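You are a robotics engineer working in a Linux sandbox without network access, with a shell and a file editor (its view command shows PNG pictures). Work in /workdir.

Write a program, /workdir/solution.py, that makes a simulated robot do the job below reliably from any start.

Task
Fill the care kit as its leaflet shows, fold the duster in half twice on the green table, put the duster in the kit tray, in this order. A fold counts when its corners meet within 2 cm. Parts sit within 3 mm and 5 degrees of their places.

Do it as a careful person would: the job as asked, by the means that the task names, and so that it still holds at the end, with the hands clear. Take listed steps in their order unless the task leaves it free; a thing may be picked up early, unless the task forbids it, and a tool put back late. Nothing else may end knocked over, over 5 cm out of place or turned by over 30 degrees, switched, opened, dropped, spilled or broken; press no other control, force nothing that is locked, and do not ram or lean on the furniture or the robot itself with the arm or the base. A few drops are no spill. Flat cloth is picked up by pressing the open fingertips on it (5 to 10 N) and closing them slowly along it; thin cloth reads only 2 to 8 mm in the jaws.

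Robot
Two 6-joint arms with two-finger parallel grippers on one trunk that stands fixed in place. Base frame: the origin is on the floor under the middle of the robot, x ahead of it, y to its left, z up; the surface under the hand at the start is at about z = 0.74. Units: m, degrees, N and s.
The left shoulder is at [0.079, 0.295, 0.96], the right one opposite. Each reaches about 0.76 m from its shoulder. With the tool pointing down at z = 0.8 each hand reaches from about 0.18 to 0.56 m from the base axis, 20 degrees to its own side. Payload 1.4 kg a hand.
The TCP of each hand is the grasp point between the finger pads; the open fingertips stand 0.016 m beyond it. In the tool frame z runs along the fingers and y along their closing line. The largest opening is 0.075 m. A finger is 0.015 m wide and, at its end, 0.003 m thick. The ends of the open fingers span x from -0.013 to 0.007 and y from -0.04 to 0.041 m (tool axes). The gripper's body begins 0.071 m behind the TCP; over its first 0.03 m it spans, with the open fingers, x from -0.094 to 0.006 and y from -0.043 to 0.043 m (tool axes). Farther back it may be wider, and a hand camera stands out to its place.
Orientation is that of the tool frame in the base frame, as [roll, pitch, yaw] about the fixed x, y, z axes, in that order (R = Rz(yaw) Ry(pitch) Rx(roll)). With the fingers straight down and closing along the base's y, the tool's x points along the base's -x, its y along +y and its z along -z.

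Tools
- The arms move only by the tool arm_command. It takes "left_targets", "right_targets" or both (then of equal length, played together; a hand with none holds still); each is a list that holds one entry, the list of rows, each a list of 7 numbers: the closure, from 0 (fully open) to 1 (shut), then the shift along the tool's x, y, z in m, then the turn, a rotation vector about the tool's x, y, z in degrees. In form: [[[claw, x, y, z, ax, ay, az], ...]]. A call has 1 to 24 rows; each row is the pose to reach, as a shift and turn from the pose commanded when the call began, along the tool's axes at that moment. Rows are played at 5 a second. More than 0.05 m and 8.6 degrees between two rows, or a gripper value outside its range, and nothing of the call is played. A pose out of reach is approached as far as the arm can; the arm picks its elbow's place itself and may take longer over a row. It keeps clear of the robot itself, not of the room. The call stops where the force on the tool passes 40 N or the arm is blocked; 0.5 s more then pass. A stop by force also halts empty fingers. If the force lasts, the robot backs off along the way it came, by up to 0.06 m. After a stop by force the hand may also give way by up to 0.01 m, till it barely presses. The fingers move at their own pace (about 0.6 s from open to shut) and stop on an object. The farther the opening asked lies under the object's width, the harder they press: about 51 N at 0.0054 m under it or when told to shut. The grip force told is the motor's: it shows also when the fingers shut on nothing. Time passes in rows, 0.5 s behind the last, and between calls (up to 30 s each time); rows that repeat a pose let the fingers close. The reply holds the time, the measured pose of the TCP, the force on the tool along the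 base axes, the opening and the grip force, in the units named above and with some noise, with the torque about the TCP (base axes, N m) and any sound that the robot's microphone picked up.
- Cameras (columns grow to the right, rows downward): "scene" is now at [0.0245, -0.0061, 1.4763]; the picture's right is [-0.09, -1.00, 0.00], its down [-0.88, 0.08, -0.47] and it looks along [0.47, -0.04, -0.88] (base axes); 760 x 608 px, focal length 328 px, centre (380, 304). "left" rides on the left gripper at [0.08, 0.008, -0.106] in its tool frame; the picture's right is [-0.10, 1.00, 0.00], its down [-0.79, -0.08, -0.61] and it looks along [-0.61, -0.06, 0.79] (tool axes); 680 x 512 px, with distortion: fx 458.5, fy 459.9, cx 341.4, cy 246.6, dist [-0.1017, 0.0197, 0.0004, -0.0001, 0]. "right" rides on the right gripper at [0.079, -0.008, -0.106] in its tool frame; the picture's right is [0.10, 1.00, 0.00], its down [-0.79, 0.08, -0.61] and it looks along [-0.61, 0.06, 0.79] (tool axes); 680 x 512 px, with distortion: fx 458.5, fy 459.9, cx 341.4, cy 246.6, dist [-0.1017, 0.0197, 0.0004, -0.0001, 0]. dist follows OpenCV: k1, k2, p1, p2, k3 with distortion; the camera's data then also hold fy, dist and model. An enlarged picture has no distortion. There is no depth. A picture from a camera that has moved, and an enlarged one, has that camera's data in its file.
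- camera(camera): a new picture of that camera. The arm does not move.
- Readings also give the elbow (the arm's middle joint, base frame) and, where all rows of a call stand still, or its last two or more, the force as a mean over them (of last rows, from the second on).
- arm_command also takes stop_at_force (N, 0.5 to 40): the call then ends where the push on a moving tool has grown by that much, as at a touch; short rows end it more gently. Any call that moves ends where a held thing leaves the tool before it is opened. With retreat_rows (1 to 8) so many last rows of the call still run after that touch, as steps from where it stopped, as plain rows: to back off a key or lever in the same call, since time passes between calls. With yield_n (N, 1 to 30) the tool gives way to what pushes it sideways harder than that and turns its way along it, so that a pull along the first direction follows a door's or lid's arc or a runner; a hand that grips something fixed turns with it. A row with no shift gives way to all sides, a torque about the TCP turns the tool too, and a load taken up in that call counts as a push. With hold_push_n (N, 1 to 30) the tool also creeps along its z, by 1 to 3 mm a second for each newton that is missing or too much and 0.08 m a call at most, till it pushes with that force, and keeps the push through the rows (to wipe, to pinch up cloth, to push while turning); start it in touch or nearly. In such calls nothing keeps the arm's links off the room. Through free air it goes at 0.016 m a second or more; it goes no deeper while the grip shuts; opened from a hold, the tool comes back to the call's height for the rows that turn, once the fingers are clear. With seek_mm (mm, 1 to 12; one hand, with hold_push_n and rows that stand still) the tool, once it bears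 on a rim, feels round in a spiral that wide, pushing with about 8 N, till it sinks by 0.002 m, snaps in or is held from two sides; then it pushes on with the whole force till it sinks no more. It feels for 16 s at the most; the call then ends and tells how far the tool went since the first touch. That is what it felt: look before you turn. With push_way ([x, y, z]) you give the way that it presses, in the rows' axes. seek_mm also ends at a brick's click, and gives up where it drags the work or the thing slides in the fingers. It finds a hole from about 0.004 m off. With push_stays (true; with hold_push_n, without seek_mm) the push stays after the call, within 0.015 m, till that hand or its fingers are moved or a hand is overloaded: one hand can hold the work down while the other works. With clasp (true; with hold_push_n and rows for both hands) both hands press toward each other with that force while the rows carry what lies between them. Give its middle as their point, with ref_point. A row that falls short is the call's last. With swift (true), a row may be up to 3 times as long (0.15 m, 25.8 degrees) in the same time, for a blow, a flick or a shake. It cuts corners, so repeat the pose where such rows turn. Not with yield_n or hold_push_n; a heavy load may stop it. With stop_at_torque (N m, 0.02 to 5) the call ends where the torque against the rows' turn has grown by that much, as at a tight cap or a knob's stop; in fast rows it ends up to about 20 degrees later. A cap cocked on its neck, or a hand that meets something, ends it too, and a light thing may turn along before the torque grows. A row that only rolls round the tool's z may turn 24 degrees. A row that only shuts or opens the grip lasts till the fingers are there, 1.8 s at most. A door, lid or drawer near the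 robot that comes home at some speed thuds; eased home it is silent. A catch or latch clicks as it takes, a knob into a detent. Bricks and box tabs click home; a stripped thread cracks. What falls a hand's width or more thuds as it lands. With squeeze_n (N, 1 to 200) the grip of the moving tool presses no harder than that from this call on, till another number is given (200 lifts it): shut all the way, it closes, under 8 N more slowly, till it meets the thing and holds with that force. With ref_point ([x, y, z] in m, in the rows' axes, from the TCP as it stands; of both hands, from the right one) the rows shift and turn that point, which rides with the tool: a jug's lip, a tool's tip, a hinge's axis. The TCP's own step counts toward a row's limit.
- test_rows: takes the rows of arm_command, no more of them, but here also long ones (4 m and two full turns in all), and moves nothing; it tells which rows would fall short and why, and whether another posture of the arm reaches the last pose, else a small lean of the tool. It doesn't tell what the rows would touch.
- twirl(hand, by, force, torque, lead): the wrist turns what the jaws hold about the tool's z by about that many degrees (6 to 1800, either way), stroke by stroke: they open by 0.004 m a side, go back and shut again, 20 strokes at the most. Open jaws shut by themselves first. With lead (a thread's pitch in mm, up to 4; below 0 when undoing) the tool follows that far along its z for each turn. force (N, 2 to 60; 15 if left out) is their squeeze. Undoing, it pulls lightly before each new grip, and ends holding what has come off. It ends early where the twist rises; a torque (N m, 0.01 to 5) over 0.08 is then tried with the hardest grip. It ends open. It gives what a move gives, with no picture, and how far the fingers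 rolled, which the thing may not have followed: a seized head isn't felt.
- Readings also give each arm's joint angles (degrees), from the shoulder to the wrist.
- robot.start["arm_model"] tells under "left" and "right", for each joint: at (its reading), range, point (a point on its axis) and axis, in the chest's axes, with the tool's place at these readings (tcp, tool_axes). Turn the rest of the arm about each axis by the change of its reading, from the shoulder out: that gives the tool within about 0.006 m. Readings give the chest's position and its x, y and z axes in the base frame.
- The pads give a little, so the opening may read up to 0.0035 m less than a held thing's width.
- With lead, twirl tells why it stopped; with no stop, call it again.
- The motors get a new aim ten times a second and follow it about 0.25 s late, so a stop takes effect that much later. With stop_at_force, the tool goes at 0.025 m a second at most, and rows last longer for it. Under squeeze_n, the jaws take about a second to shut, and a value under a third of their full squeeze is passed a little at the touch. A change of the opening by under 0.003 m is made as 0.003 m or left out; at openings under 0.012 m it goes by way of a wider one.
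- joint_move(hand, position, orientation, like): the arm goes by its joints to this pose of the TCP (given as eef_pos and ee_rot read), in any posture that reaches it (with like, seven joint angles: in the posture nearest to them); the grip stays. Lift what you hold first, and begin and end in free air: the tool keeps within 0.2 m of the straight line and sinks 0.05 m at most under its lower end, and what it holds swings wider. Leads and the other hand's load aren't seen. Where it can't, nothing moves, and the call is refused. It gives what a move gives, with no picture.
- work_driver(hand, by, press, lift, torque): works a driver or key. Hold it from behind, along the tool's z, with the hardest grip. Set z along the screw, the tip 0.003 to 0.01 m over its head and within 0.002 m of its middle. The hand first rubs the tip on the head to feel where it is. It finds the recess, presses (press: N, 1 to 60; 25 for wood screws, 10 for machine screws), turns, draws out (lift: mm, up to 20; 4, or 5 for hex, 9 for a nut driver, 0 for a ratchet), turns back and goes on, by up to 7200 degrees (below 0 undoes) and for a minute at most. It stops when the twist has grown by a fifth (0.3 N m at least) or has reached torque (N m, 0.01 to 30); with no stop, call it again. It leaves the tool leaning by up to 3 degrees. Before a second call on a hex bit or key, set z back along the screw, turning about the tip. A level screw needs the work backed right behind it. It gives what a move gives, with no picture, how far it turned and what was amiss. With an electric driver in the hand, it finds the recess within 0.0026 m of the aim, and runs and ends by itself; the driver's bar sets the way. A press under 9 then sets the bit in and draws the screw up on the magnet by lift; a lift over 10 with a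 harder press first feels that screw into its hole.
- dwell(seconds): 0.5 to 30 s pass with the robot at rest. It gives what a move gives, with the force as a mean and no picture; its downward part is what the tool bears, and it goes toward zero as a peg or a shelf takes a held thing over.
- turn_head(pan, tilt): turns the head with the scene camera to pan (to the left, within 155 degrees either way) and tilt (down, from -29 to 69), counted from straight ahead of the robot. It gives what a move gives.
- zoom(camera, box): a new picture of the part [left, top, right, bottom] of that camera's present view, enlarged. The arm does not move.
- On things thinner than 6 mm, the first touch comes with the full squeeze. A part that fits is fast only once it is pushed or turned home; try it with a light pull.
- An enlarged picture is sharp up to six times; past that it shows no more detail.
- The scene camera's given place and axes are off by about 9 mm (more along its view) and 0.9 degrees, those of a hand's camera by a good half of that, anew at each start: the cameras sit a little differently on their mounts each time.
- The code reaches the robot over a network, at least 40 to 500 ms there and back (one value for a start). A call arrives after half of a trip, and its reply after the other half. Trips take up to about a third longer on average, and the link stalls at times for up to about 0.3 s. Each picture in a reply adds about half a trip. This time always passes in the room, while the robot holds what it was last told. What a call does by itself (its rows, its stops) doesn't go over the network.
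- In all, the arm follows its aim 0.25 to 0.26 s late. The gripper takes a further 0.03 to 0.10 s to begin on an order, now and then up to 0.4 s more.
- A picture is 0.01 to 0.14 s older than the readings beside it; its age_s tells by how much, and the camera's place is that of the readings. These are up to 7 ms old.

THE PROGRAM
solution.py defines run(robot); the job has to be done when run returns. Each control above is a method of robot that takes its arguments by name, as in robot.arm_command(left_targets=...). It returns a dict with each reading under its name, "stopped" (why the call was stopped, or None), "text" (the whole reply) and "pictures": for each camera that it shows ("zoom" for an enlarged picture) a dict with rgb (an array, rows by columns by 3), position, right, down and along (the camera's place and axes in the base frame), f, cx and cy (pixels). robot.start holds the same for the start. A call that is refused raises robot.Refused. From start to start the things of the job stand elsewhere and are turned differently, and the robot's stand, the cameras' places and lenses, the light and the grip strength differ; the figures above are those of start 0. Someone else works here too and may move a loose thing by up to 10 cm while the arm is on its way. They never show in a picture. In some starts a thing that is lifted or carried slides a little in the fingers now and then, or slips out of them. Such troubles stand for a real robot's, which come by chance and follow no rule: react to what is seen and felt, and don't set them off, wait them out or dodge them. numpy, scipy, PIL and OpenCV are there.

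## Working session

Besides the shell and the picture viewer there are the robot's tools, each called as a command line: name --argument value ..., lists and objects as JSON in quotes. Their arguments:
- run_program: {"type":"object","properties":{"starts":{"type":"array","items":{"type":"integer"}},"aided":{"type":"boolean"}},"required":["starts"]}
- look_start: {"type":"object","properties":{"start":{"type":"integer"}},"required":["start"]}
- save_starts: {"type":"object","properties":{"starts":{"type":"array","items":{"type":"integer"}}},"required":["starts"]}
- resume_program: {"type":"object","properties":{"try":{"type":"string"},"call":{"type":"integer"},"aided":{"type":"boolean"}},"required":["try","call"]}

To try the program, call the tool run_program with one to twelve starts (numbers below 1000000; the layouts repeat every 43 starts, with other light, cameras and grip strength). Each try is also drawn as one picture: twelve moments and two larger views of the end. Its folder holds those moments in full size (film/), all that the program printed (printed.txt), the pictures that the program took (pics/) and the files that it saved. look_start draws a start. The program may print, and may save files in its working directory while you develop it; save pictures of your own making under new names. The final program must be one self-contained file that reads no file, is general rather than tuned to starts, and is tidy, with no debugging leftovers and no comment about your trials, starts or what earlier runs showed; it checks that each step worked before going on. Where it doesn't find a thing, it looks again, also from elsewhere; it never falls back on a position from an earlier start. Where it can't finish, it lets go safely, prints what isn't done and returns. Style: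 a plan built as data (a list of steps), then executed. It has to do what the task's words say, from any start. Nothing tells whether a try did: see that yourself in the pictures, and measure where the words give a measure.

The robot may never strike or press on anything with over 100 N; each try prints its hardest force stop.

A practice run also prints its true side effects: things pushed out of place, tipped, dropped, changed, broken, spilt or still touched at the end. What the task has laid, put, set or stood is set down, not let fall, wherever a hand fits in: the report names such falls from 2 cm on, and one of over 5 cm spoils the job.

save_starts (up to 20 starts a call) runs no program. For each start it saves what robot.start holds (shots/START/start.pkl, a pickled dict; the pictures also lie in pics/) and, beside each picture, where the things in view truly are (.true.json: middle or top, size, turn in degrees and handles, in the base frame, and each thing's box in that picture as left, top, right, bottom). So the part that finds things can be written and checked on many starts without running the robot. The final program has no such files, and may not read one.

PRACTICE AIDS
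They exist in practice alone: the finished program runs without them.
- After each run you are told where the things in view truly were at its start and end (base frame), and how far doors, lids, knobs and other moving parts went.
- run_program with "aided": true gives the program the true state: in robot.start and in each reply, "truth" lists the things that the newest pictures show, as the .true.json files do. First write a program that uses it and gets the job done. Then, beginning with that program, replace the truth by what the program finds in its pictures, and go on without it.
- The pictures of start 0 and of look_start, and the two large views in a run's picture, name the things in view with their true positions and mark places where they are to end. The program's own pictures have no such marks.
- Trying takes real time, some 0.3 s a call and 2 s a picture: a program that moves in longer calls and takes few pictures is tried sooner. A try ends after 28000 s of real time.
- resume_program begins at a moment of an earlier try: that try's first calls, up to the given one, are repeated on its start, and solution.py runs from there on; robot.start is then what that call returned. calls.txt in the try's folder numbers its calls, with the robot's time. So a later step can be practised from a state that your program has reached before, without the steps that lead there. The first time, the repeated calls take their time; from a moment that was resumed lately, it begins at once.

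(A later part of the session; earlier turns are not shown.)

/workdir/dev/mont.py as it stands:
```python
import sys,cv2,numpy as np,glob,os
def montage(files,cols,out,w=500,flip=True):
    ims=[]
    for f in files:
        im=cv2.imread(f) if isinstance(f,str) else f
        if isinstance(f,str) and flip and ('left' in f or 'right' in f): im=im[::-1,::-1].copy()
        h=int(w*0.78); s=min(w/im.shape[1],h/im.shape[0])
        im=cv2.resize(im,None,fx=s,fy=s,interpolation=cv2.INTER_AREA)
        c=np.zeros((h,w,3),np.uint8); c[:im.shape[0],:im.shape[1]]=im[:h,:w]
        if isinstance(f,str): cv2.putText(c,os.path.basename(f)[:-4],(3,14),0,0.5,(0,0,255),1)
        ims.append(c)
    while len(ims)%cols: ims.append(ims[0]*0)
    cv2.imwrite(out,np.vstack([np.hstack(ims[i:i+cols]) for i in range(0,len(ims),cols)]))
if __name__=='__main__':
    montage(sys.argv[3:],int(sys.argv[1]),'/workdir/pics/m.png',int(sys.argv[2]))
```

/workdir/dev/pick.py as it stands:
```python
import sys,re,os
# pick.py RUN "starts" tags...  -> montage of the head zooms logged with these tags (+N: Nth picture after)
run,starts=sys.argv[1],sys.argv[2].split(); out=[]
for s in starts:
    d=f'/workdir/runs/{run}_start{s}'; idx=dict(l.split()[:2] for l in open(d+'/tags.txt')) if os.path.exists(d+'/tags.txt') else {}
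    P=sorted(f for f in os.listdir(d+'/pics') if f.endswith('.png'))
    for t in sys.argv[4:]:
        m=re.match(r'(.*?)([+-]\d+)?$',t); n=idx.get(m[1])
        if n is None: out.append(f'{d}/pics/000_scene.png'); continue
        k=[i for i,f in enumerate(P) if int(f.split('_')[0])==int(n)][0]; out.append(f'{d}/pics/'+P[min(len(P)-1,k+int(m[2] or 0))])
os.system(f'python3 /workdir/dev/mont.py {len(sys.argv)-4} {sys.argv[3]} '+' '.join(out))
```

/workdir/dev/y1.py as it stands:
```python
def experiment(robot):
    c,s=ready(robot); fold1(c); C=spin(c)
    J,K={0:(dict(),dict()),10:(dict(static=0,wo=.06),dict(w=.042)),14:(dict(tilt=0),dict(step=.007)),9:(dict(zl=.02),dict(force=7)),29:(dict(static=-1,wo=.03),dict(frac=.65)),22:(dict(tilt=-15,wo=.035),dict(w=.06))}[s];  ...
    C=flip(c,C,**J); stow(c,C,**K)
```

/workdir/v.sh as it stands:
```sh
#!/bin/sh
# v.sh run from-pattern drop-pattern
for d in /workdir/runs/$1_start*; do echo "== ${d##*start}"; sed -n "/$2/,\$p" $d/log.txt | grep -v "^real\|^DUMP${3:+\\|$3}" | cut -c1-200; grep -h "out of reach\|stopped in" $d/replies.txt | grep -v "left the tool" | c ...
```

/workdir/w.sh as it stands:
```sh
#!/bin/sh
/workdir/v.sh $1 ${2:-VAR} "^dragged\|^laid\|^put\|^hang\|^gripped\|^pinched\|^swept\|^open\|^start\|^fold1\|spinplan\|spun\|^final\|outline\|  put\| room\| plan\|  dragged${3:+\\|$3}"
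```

run_program --starts '[0,10,14,9,29,22]' --aided true

```text
start 0: the program ran to its end; ended at 174 s after 86 calls; force stops 0; side effects: none; picture: runs/039_start0/film.png
truly, at the start (base frame, m): polish tin middle [0.356, 0.335, 0.755], turned 120.0 degrees; oil bottle middle [0.445, 0.283, 0.779], turned 68.0 degrees; buffing brush middle [0.637, 0.288, 0.759], turned 42.0 degrees; filler stick middle [0.701, 0.227, 0.765], turned -64.0 degrees; filler stick middle [0.264, 0.264, 0.765], turned -78.0 degrees; duster middle [0.423, 0.032, 0.74], its own corners [[0.253, 0.196, 0.741], [0.262, -0.128, 0.741], [0.585, -0.125, 0.741], [0.576, 0.198, 0.741]], 100% lying open; green table top [0.535, -0.02, 0.74], turned -90.0 degrees; kit tray top [0.389, -0.286, 0.745], turned -90.0 degrees; kit tray middle [0.43, -0.286, 0.753], turned -90.0 degrees
truly, at the end (base frame, m): polish tin middle [0.356, 0.335, 0.755], turned 120.0 degrees; oil bottle middle [0.445, 0.283, 0.779], turned 68.0 degrees; buffing brush middle [0.637, 0.288, 0.759], turned 42.0 degrees; filler stick middle [0.701, 0.227, 0.765], turned -64.0 degrees; filler stick middle [0.264, 0.264, 0.765], turned -78.0 degrees; duster middle [0.357, -0.014, 0.744], its own corners [[0.405, 0.066, 0.76], [0.439, 0.065, 0.741], [0.442, 0.065, 0.742], [0.412, 0.064, 0.758]], 29% lying open; green table top [0.535, -0.02, 0.74], turned -90.0 degrees; kit tray top [0.389, -0.286, 0.745], turned -90.0 degrees

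start 10: the program ran to its end; ended at 174 s after 86 calls; force stops 0; side effects: none; picture: runs/039_start10/film.png
truly, at the start (base frame, m): polish tin middle [0.428, 0.342, 0.755], turned -80.0 degrees; oil bottle middle [0.648, 0.422, 0.779], turned -50.0 degrees; buffing brush middle [0.514, 0.308, 0.759], turned -131.0 degrees; filler stick middle [0.561, 0.388, 0.765], turned 73.0 degrees; filler stick middle [0.338, 0.396, 0.765], turned 82.0 degrees; duster middle [0.489, 0.084, 0.74], its own corners [[0.312, 0.242, 0.741], [0.333, -0.081, 0.741], [0.655, -0.067, 0.741], [0.635, 0.256, 0.741]], 100% lying open; green table top [0.585, 0.03, 0.74], turned -90.0 degrees; kit tray top [0.439, -0.236, 0.745], turned -90.0 degrees; kit tray middle [0.48, -0.236, 0.753], turned -90.0 degrees
truly, at the end (base frame, m): polish tin middle [0.428, 0.342, 0.755], turned -80.0 degrees; oil bottle middle [0.648, 0.422, 0.779], turned -50.0 degrees; buffing brush middle [0.514, 0.308, 0.759], turned -131.0 degrees; filler stick middle [0.561, 0.388, 0.765], turned 73.0 degrees; filler stick middle [0.338, 0.396, 0.765], turned 82.0 degrees; duster middle [0.442, -0.171, 0.756], its own corners [[0.551, -0.21, 0.763], [0.381, -0.024, 0.741], [0.383, -0.021, 0.741], [0.533, -0.249, 0.75]], 34% lying open; green table top [0.585, 0.03, 0.74], turned -90.0 degrees; kit tray top [0.439, -0.236, 0.745], turned -90.0 degrees

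start 14: the program ran to its end; ended at 108 s after 47 calls; force stops 0; side effects: duster is still touched; picture: runs/039_start14/film.png
truly, at the start (base frame, m): polish tin middle [0.423, 0.418, 0.755], turned 28.0 degrees; oil bottle middle [0.679, 0.383, 0.779], turned -144.0 degrees; buffing brush middle [0.544, 0.39, 0.759], turned 39.0 degrees; filler stick middle [0.738, 0.304, 0.765], turned 170.0 degrees; filler stick middle [0.523, 0.318, 0.765], turned 159.0 degrees; duster middle [0.537, 0.109, 0.74], its own corners [[0.358, 0.264, 0.741], [0.383, -0.058, 0.741], [0.705, -0.04, 0.741], [0.68, 0.282, 0.741]], 100% lying open; green table top [0.635, 0.03, 0.74], turned -90.0 degrees; kit tray top [0.489, -0.236, 0.745], turned -90.0 degrees; kit tray middle [0.53, -0.236, 0.753], turned -90.0 degrees
truly, at the end (base frame, m): polish tin middle [0.423, 0.418, 0.755], turned 28.0 degrees; oil bottle middle [0.679, 0.383, 0.779], turned -144.0 degrees; buffing brush middle [0.544, 0.39, 0.759], turned 39.0 degrees; filler stick middle [0.738, 0.304, 0.765], turned 170.0 degrees; filler stick middle [0.523, 0.318, 0.765], turned 159.0 degrees; duster middle [0.507, 0.033, 0.743], its own corners [[0.38, 0.118, 0.741], [0.669, 0.092, 0.741], [0.668, 0.097, 0.741], [0.379, 0.114, 0.745]], 48% lying open; green table top [0.635, 0.03, 0.74], turned -90.0 degrees; kit tray middle [0.53, -0.236, 0.753], turned -90.0 degrees

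start 9: the program ran to its end; ended at 105 s after 47 calls; force stops 0; side effects: duster is still touched; picture: runs/039_start9/film.png
truly, at the start (base frame, m): polish tin middle [0.685, 0.394, 0.755], turned -11.0 degrees; oil bottle middle [0.376, 0.381, 0.779], turned -39.0 degrees; buffing brush middle [0.436, 0.351, 0.759], turned -90.0 degrees; filler stick middle [0.611, 0.43, 0.765], turned 170.0 degrees; filler stick middle [0.433, 0.45, 0.765], turned 130.0 degrees; duster middle [0.51, 0.149, 0.74], its own corners [[0.331, 0.304, 0.741], [0.356, -0.019, 0.741], [0.679, 0.001, 0.741], [0.653, 0.323, 0.741]], 100% lying open; green table top [0.585, 0.08, 0.74], turned -90.0 degrees; kit tray top [0.439, -0.186, 0.745], turned -90.0 degrees; kit tray middle [0.48, -0.186, 0.753], turned -90.0 degrees
truly, at the end (base frame, m): polish tin middle [0.685, 0.394, 0.755], turned -11.0 degrees; oil bottle middle [0.376, 0.381, 0.779], turned -39.0 degrees; buffing brush middle [0.436, 0.351, 0.759], turned -90.0 degrees; filler stick middle [0.611, 0.43, 0.765], turned 170.0 degrees; filler stick middle [0.433, 0.45, 0.765], turned 130.0 degrees; duster middle [0.46, 0.089, 0.743], its own corners [[0.327, 0.16, 0.751], [0.618, 0.155, 0.741], [0.617, 0.158, 0.741], [0.328, 0.138, 0.752]], 48% lying open; green table top [0.585, 0.08, 0.74], turned -90.0 degrees; kit tray middle [0.48, -0.186, 0.753], turned -90.0 degrees

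start 29: the program ran to its end; ended at 103 s after 47 calls; force stops 0; side effects: duster is still touched; picture: runs/039_start29/film.png
truly, at the start (base frame, m): polish tin middle [0.556, 0.252, 0.755], turned -106.0 degrees; oil bottle middle [0.402, 0.236, 0.779], turned -160.0 degrees; buffing brush middle [0.468, 0.302, 0.759], turned -52.0 degrees; filler stick middle [0.468, 0.389, 0.765], turned -61.0 degrees; filler stick middle [0.609, 0.331, 0.765], turned 7.0 degrees; duster middle [0.549, 0.019, 0.74], its own corners [[0.373, 0.178, 0.741], [0.391, -0.145, 0.741], [0.714, -0.133, 0.741], [0.696, 0.189, 0.741]], 100% lying open; green table top [0.635, -0.02, 0.74], turned -90.0 degrees; kit tray top [0.489, -0.286, 0.745], turned -90.0 degrees; kit tray middle [0.53, -0.286, 0.753], turned -90.0 degrees
truly, at the end (base frame, m): polish tin middle [0.556, 0.252, 0.755], turned -106.0 degrees; oil bottle middle [0.402, 0.236, 0.779], turned -160.0 degrees; buffing brush middle [0.468, 0.302, 0.759], turned -52.0 degrees; filler stick middle [0.468, 0.389, 0.765], turned -61.0 degrees; filler stick middle [0.609, 0.331, 0.765], turned 7.0 degrees; duster middle [0.511, 0.001, 0.743], its own corners [[0.378, 0.078, 0.741], [0.664, 0.072, 0.741], [0.667, 0.074, 0.742], [0.378, 0.073, 0.744]], 50% lying open; green table top [0.635, -0.02, 0.74], turned -90.0 degrees; kit tray middle [0.53, -0.286, 0.753], turned -90.0 degrees

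start 22: the program ran to its end; ended at 161 s after 86 calls; force stops 1, the hardest at 42 N; side effects: none; picture: runs/039_start22/film.png
truly, at the start (base frame, m): polish tin middle [0.339, 0.359, 0.755], turned -154.0 degrees; oil bottle middle [0.567, 0.349, 0.779], turned 108.0 degrees; buffing brush middle [0.57, 0.228, 0.759], turned -84.0 degrees; filler stick middle [0.458, 0.405, 0.765], turned 178.0 degrees; filler stick middle [0.417, 0.304, 0.765], turned 162.0 degrees; duster middle [0.378, 0.077, 0.74], its own corners [[0.201, 0.235, 0.741], [0.221, -0.088, 0.741], [0.544, -0.074, 0.741], [0.524, 0.248, 0.741]], 100% lying open; green table top [0.485, 0.03, 0.74], turned -90.0 degrees; kit tray top [0.339, -0.236, 0.745], turned -90.0 degrees; kit tray middle [0.38, -0.236, 0.753], turned -90.0 degrees; care kit leaflet middle [0.682, -0.091, 0.873], turned -87.0 degrees
truly, at the end (base frame, m): polish tin middle [0.339, 0.359, 0.755], turned -154.0 degrees; oil bottle middle [0.567, 0.349, 0.779], turned 108.0 degrees; buffing brush middle [0.57, 0.228, 0.759], turned -84.0 degrees; filler stick middle [0.458, 0.405, 0.765], turned 178.0 degrees; filler stick middle [0.417, 0.304, 0.765], turned 162.0 degrees; duster middle [0.354, -0.21, 0.758], its own corners [[0.3, -0.087, 0.773], [0.43, -0.178, 0.746], [0.435, -0.157, 0.748], [0.314, -0.104, 0.776]], 30% lying open; green table top [0.485, 0.03, 0.74], turned -90.0 degrees; kit tray top [0.339, -0.236, 0.745], turned -90.0 degrees
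```

```bash
cd /workdir && ./w.sh 039; python3 dev/pick.py 039 "0 10 14 9 29 22" 300 jaws h1 h2 h3 fold2 edge
```

```text
== 0
VAR {} {}
 shut [[8.6, -5.3, -1.5], [6.2, 2.9, -2.1]] [0.0027, 0.003] None
 gath [26.2, -11.2, -13.4, 20.7]
 F 430.0 [431.4, 63.3] dir -6
  laid SPREAD 53.6 far T-B [3.0, 0.1] held T-B [2.0, -1.0] held-far [-49.6, 6.7]
 far moved [10.1, -5.3]
  open SPREAD 68.0 far T-B [3.0, 0.1] held T-B [2.1, -7.0] held-far [-60.4, -5.5]
fold2 [[407, 60, 20], [440, 59, 1], [443, 59, 2], [412, 59, 18]] top 0.761 open 0.28
  END SPREAD 40.3 far T-B [3.0, 0.1] held T-B [5.0, -0.9] held-far [-32.0, 1.0]
 far moved [10.1, -4.3]
 shut [[-2.6, 1.6, -4.4]] [0.0] None
 moved [12.9, 13.9, 13.9, 13.0]
 hang [[-19.5, 0.7, 9.8], [14.5, 0.2, -9.2], [17.5, 0.3, -8.2], [-12.5, -1.2, 7.8]]
  TRAY SPREAD 41.2 far T-B [3.0, 0.1] held T-B [7.0, -1.9] held-far [-32.0, -0.5]
== 10
VAR {'static': 0, 'wo': 0.06} {'w': 0.042}
 shut [[10.2, -4.4, -2.0], [3.8, 6.8, -1.0]] [0.0037, 0.0026] None
 gath [24.2, -8.8, -9.8, 22.2]
 F 467.1 [468.0, 109.7] dir 0
  laid SPREAD 42.6 far T-B [1.0, 3.0] held T-B [1.0, -5.0] held-far [-40.0, 1.7]
 far moved [0.0, 0.0]
  open SPREAD 33.6 far T-B [1.0, 1.0] held T-B [17.1, -10.9] held-far [-21.9, -10.1]
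fold2 [[456, 94, 19], [469, 104, 1], [470, 106, 2], [463, 86, 17]] top 0.773 open 0.27
  END SPREAD 26.0 far T-B [1.0, 2.0] held T-B [7.1, -8.0] held-far [-9.9, -15.1]
 far moved [1.0, -4.5]
 shut [[-1.7, 2.0, -3.0]] [0.0019] None
 moved [-15.9, 4.0, 3.0, 0.1]
 hang [[80.4, -64.7, 64.5], [-73.5, 79.3, -50.5], [-72.5, 81.3, -49.5], [65.6, -95.8, 35.5]]
  TRAY SPREAD 273.1 far T-B [2.0, 3.0] held T-B [-17.7, -39.1] held-far [161.3, -206.0]
== 14
VAR {'tilt': 0} {'step': 0.007}
 shut [[4.0, -3.3, -2.8], [0.1, 5.1, -2.0]] [0.0036, 0.0] None
 gath [20.7, -3.4, -10.1, 18.5]
Traceback (most recent call last):
  File "solution.py", line 790, in run
    try: experiment(Proxy(robot))
         ~~~~~~~~~~^^^^^^^^^^^^^^
  File "solution.py", line 933, in experiment
    C=flip(c,C,**J); stow(c,C,**K)
  File "solution.py", line 899, in flip
    D=cloth(c,'pinched',M+n*.1,.22); print(' gath',mm((D-C)@n)); M=at_height((got[R]+got[Lf])/2,TABLE_Z); assert min(a.width for a in c.arms)>.001
                                                                                                                 ^^^^^^^^^^^^^^^^^^^^^^^^^^^^^^^^^
AssertionError

== 22
VAR {'tilt': -15, 'wo': 0.035} {'w': 0.06}
 shut [[0.6, -2.3, 2.3], [-0.6, 1.4, -0.3]] [0.0389, 0.0389] stopped in row 4 (left hand): the force on the tool passed i
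 gath [2.0, 0.0, 0.0, 3.0]
 F 430.0 [549.0, 99.6] dir -1
  laid SPREAD 322.1 far T-B [4.0, 2.0] held T-B [4.0, -3.0] held-far [-317.9, 9.3]
 far moved [0.0, 0.0]
  open SPREAD 322.1 far T-B [4.0, 2.0] held T-B [4.0, -3.0] held-far [-317.9, 9.3]
fold2 [[229, 110, 1], [547, 99, 1], [551, 101, 2], [233, 107, 2]] top 0.756 open 0.51
  END SPREAD 322.1 far T-B [4.0, 2.0] held T-B [4.0, -3.0] held-far [-317.9, 9.3]
 far moved [0.0, 0.0]
 shut [[-1.3, 0.7, -3.4]] [0.0017] None
 moved [0.9, 11.0, 6.9, 0.9]
 hang [[-71.2, 42.6, -16.2], [57.7, -48.9, 9.8], [66.9, -32.1, 13.8], [-53.3, 38.4, -7.2]]
  TRAY SPREAD 161.0 far T-B [5.3, 20.9] held T-B [13.8, -17.2] held-far [-124.6, 73.5]
stopped in row 4 (left hand): the force on the tool passed its limit at 42 N (the readings are from after the stop); the commanded
== 29
VAR {'static': -1, 'wo': 0.03} {'frac': 0.65}
 shut [[10.3, -3.8, -3.4], [5.5, 4.6, -2.0]] [0.0031, 0.0] None
 gath [26.4, -8.3, -9.4, 24.3]
Traceback (most recent call last):
  File "solution.py", line 790, in run
    try: experiment(Proxy(robot))
         ~~~~~~~~~~^^^^^^^^^^^^^^
  File "solution.py", line 933, in experiment
    C=flip(c,C,**J); stow(c,C,**K)
  File "solution.py", line 899, in flip
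    D=cloth(c,'pinched',M+n*.1,.22); print(' gath',mm((D-C)@n)); M=at_height((got[R]+got[Lf])/2,TABLE_Z); assert min(a.width for a in c.arms)>.001
                                                                                                                 ^^^^^^^^^^^^^^^^^^^^^^^^^^^^^^^^^
AssertionError

== 9
VAR {'zl': 0.02} {'force': 7}
 shut [[10.3, -4.4, -0.5], [4.5, 8.4, -2.5]] [0.0018, 0.0] None
 gath [24.8, -4.3, -9.6, 24.1]
Traceback (most recent call last):
  File "solution.py", line 790, in run
    try: experiment(Proxy(robot))
         ~~~~~~~~~~^^^^^^^^^^^^^^
  File "solution.py", line 933, in experiment
    C=flip(c,C,**J); stow(c,C,**K)
  File "solution.py", line 899, in flip
    D=cloth(c,'pinched',M+n*.1,.22); print(' gath',mm((D-C)@n)); M=at_height((got[R]+got[Lf])/2,TABLE_Z); assert min(a.width for a in c.arms)>.001
                                                                                                                 ^^^^^^^^^^^^^^^^^^^^^^^^^^^^^^^^^
AssertionError

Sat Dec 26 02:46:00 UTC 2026Traceback (most recent call last):
  File "/workdir/dev/pick.py", line 10, in <module>
    k=[i for i,f in enumerate(P) if int(f.split('_')[0])==int(n)][0]; out.append(f'{d}/pics/'+P[min(len(P)-1,k+int(m[2] or 0))])
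      ~~~~~~~~~~~~~~~~~~~~~~~~~~~~~~~~~~~~~~~~~~~~~~~~~~~~~~~~~~~^^^
IndexError: list index out of range
```

View /workdir/pics/m.png

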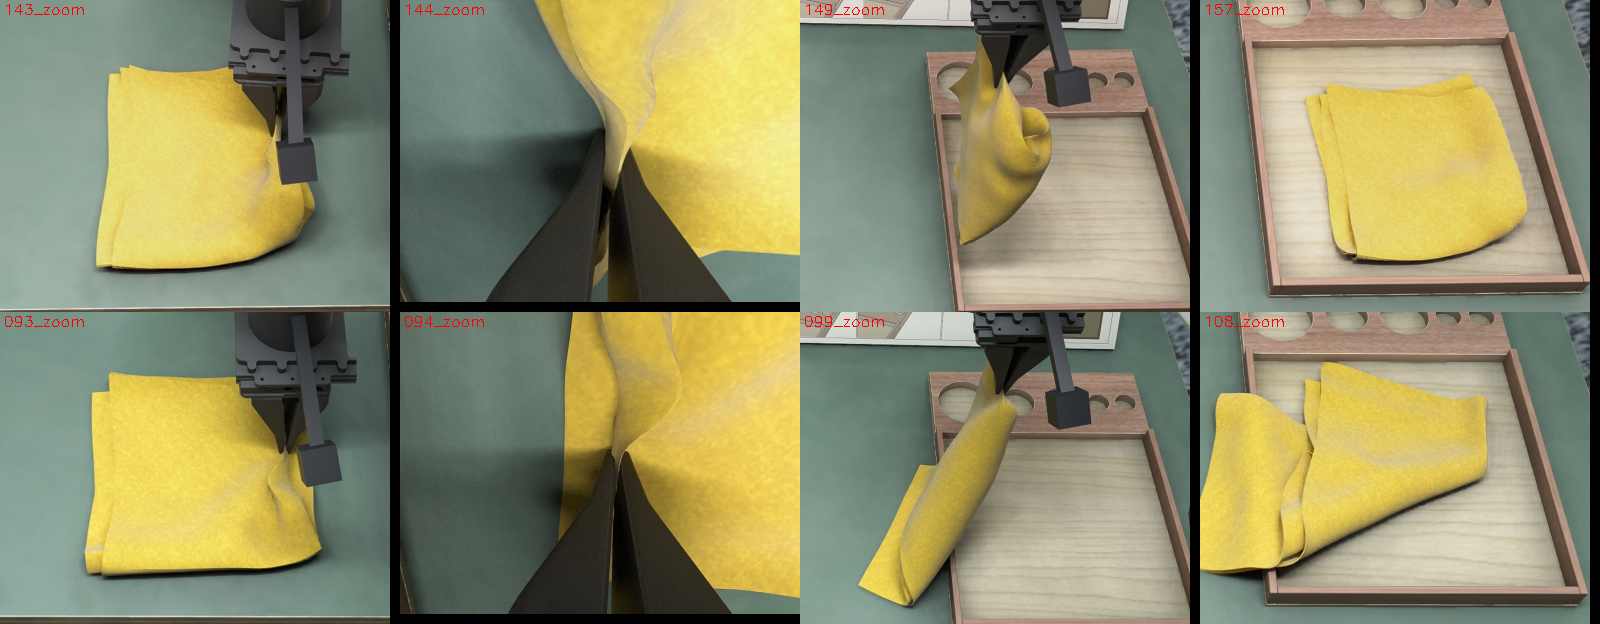

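```bash
cd /workdir && ls && wc -l src/*.py dev/ya.py dev/y1.py dev/devx.py && cat mk.sh
```

```text
__pycache__
dev
lg.sh
mk.sh
pics
q.sh
runs
shots
solution.py
src
start0
summ.py
v.sh
w.sh
    9 src/a_head.py
  116 src/b_geom.py
  121 src/c_view.py
  152 src/d_things.py
  268 src/e_arm.py
   87 src/g_cell.py
  124 dev/ya.py
    4 dev/y1.py
   52 dev/devx.py
  933 total
#!/bin/sh
cd /workdir; cat src/*.py dev/devx.py "$@" > solution.py; python3 -m py_compile solution.py
```

```bash
cd /workdir && cat src/a_head.py src/b_geom.py src/c_view.py
```

```text
"""Fill the care kit as its leaflet shows, fold the duster twice and lay it in the kit tray."""
import re
from collections import namedtuple

import cv2
import numpy as np
from scipy import ndimage
from scipy.spatial.transform import Rotation

# ---------------------------------------------------------------- geometry

UP = np.array([0.0, 0.0, 1.0])
TABLE_Z = 0.74


def unit(v):
    v = np.asarray(v, float)
    return v / np.maximum(np.linalg.norm(v, axis=-1, keepdims=True), 1e-12)


def norm(v):
    return np.linalg.norm(v, axis=-1)


def at_height(p, z):
    return np.array([p[0], p[1], z])


def flat(v):
    return at_height(v, 0.0)


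def bearing(v):
    return np.degrees(np.arctan2(v[1], v[0]))


def turned(rotvec):
    return cv2.Rodrigues(np.asarray(rotvec, float))[0]


def about_z(degrees):
    return turned(UP * np.radians(degrees))


def rotvec_of(matrix):
    return Rotation.from_matrix(matrix).as_rotvec()


def segment(a, b, n):
    """Points along a straight edge, with their tangents."""
    a, b = np.asarray(a, float), np.asarray(b, float)
    return a + (b - a) * (np.arange(n)[:, None] + 0.5) / n, np.tile(unit(b - a), (n, 1))


def arc(centre, radius, n, start=0.0, end=2 * np.pi, axes=np.eye(3)):
    """Points along a circular edge, with their tangents."""
    a = (start + (np.arange(n) + 0.5) / n * (end - start))[:, None]
    return (centre + radius * (np.cos(a) * axes[0] + np.sin(a) * axes[1]),
            np.cos(a) * axes[1] - np.sin(a) * axes[0])


def joined(edges):
    return np.vstack([e[0] for e in edges]), np.vstack([e[1] for e in edges])


def slopes(function, x, steps):
    """How a function changes along each of the steps, as columns."""
    value = function(x)
    return np.stack([(function(x + step * 1e-3) - value) / 1e-3 for step in steps], 1)


def solve(residuals, x, mean, spread, scale, rounds=4):
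    """Robust Gauss-Newton fit of x under a Gaussian prior, given as deviations or as a covariance.

    Returns x and its covariance.
    """
    root = np.diag(spread) if np.ndim(spread) == 1 else np.linalg.cholesky(spread)
    x, firmness = np.array(x, float), np.eye(len(x))
    for _ in range(rounds):
        r = residuals(x)
        if not len(r):
            break
        jacobian = slopes(residuals, x, root.T)
        weighted = jacobian.T / (scale ** 2 + r ** 2)
        firmness = weighted @ jacobian + np.eye(len(x))
        x -= root @ np.linalg.solve(firmness, weighted @ r + np.linalg.solve(root, x - mean))
    return x, root @ np.linalg.solve(firmness, root.T)


class Pose(namedtuple("Pose", "at axes")):
    """A place and an attitude; the columns of `axes` are the frame's x, y and z."""

    def shifted(self, by):
        return Pose(self.at + by, self.axes)

    def raised_to(self, z):
        return Pose(at_height(self.at, max(z, self.at[2])), self.axes)

    def outward(self, points):
        return self.at + np.asarray(points) @ self.axes.T

    def inward(self, points):
        return (np.asarray(points) - self.at) @ self.axes

    def turned_about(self, point, turn):
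        return Pose(point + turn @ (self.at - point), turn @ self.axes)

    def toward(self, other, share):
        return Pose(self.at + (other.at - self.at) * share,
                    self.axes @ turned(rotvec_of(self.axes.T @ other.axes) * share))

    def gap(self, other):
        """The shift and the rotation vector that lead to the other pose, in this one's axes."""
        return np.r_[self.inward(other.at), rotvec_of(self.axes.T @ other.axes)]


def attitude(heading, lean):
    """The tool pointing down, its tip leaning toward the heading, its closing line level."""
    return about_z(heading) @ turned([0.0, np.radians(180 - lean), 0.0])


def placing(tool_point, at, axes):
    """The pose that brings a point of the tool to a place."""
    return Pose(at - axes @ tool_point, axes)

# ---------------------------------------------------------------- pictures

class View:
    """A picture and its camera. The columns of `axes` are right, down and along.

    `tones` holds log brightness and the log ratios of red and of blue to green, less the colour cast.
    """

    def __init__(self, picture, cast=(0.0, 0.0)):
        self.rgb = np.asarray(picture["rgb"], np.float32)
        self.eye = np.array(picture["position"], float)
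        self.axes = Rotation.from_matrix(np.array([picture[k] for k in ("right", "down", "along")]).T).as_matrix()
        self.focal = np.array([picture["f"], picture.get("fy", picture["f"])])
        self.centre = np.array([picture["cx"], picture["cy"]]) - 0.5
        self.lens = np.array(picture.get("dist", (0.0, 0.0)), float)[:2]
        self.size = np.array(self.rgb.shape[1::-1])
        self.smooth = cv2.GaussianBlur(self.rgb, (0, 0), 0.9)
        red, green, blue = np.log(cv2.GaussianBlur(self.rgb, (0, 0), 1.2) + 8).transpose(2, 0, 1)
        self.tones = np.dstack([green, red - green - cast[0], blue - green - cast[1]]).astype(np.float32)

    def placed(self, eye, axes):
        view = object.__new__(View)
        view.__dict__.update(self.__dict__, eye=eye, axes=axes)
        return view

    def nudged(self, x):
        """The same picture, its camera shifted and turned along its own axes."""
        return self.placed(self.eye + self.axes @ x[:3], self.axes @ turned(x[3:6]))

    def bend(self, n):
        r2 = np.minimum((n * n).sum(-1, keepdims=True), 2.0)
        return 1 + self.lens[0] * r2 + self.lens[1] * r2 * r2

    def project(self, points):
        v = (np.asarray(points) - self.eye) @ self.axes
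        n = v[..., :2] / np.maximum(v[..., 2:], 1e-3)
        return n * self.bend(n) * self.focal + self.centre

    def ray(self, pixels):
        n = seen = (np.asarray(pixels, float) - self.centre) / self.focal
        for _ in range(6):
            n = seen / self.bend(n)
        return np.concatenate([n, np.ones_like(n[..., :1])], -1) @ self.axes.T

    def on_plane(self, pixels, z):
        ray = self.ray(pixels)
        return self.eye + ray * (z - self.eye[2]) / np.minimum(ray[..., 2:], -1e-3)

    def shows(self, pixels, margin=2):
        return ((pixels >= margin) & (pixels < self.size - 1 - margin)).all(-1)

    def pixels_per_mm(self, point):
        return self.focal[0] * 1e-3 / ((point - self.eye) @ self.axes[:, 2])

    def normals(self, points, tangents):
        """Where edge points appear, and the direction across the edge there."""
        pixels = self.project(points)
        along = unit(self.project(points + tangents * 1e-4) - pixels)
        return pixels, np.stack([-along[:, 1], along[:, 0]], 1)


def sample(image, pixels):
    """The image's values at a two-dimensional array of pixels."""
    pixels = np.clip(pixels, -1, 4000).astype(np.float32)
    parts = [cv2.remap(image, pixels[i:i + 30000], None, cv2.INTER_LINEAR, borderMode=cv2.BORDER_REPLICATE)
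             for i in range(0, len(pixels), 30000)]
    return np.concatenate(parts).reshape(*pixels.shape[:2], -1)


def largest_patch(mask):
    count, labels, stats, _ = cv2.connectedComponentsWithStats(mask.astype(np.uint8))
    return labels == 1 + stats[1:, cv2.CC_STAT_AREA].argmax() if count > 1 else np.zeros(mask.shape, bool)


def border(mask):
    """The pixels round a mask's largest patch, in order."""
    contours = cv2.findContours(mask.astype(np.uint8), cv2.RETR_EXTERNAL, cv2.CHAIN_APPROX_NONE)[0]
    return max(contours, key=cv2.contourArea)[:, 0].astype(float) if contours else np.zeros((0, 2))


Edges = namedtuple("Edges", "index pixels normals")


def find_edges(view, points, tangents, reach, image=None, free=None):
    """For each point of a model edge, the strongest edge in the picture within `reach` pixels across it."""
    image = view.smooth if image is None else image
    pixels, normals = view.normals(points, tangents)
    offsets = np.arange(-reach - 0.5, reach + 0.6, 0.5)
    profile = sample(image, pixels[:, None] + normals[:, None] * offsets[:, None])
    slope = norm(profile[:, 2:] - profile[:, :-2])
    peak = np.clip(slope.argmax(1), 1, slope.shape[1] - 2)
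    before, top, after = (slope[np.arange(len(peak)), peak + k] for k in (-1, 0, 1))
    offset = offsets[peak + 1] + 0.25 * (before - after) / np.minimum(before - 2 * top + after, -1e-6)
    good = (top >= before) & (top >= after) & (top > 1.5) & view.shows(pixels, reach + 1)
    if free is not None:
        good &= sample(free, pixels[:, None])[:, 0, 0] > 0.5
    return Edges(np.flatnonzero(good), (pixels + normals * offset[:, None])[good], normals[good])


def misfit(view, points, edges):
    """How many pixels the model's points lie off the edges found for them."""
    return ((view.project(points[edges.index]) - edges.pixels) * edges.normals).sum(1)


def best_shift(view, points, tangents, reach, image=None, free=None):
    """The shift in pixels that lays a model's edges best on the picture's."""
    image = view.smooth if image is None else image
    pixels, normals = view.normals(points, tangents)
    step = max(1.5, reach / 25)
    image = cv2.GaussianBlur(image, (0, 0), step / 1.5)
    steps = np.arange(-reach, reach + 0.1, step)
    shifts = np.stack(np.meshgrid(steps, steps), -1).reshape(-1, 1, 2)
    at = pixels + shifts
    across = norm(sample(image, at + normals * step) - sample(image, at - normals * step))
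    along = norm(sample(image, at + normals[:, ::-1] * (step, -step)) - sample(image, at - normals[:, ::-1] * (step, -step)))
    worth = (across - along) / (across + along + 12) * view.shows(at)
    if free is not None:
        worth *= sample(free, at)[..., 0]
    return shifts[worth.sum(1).argmax(), 0]
```

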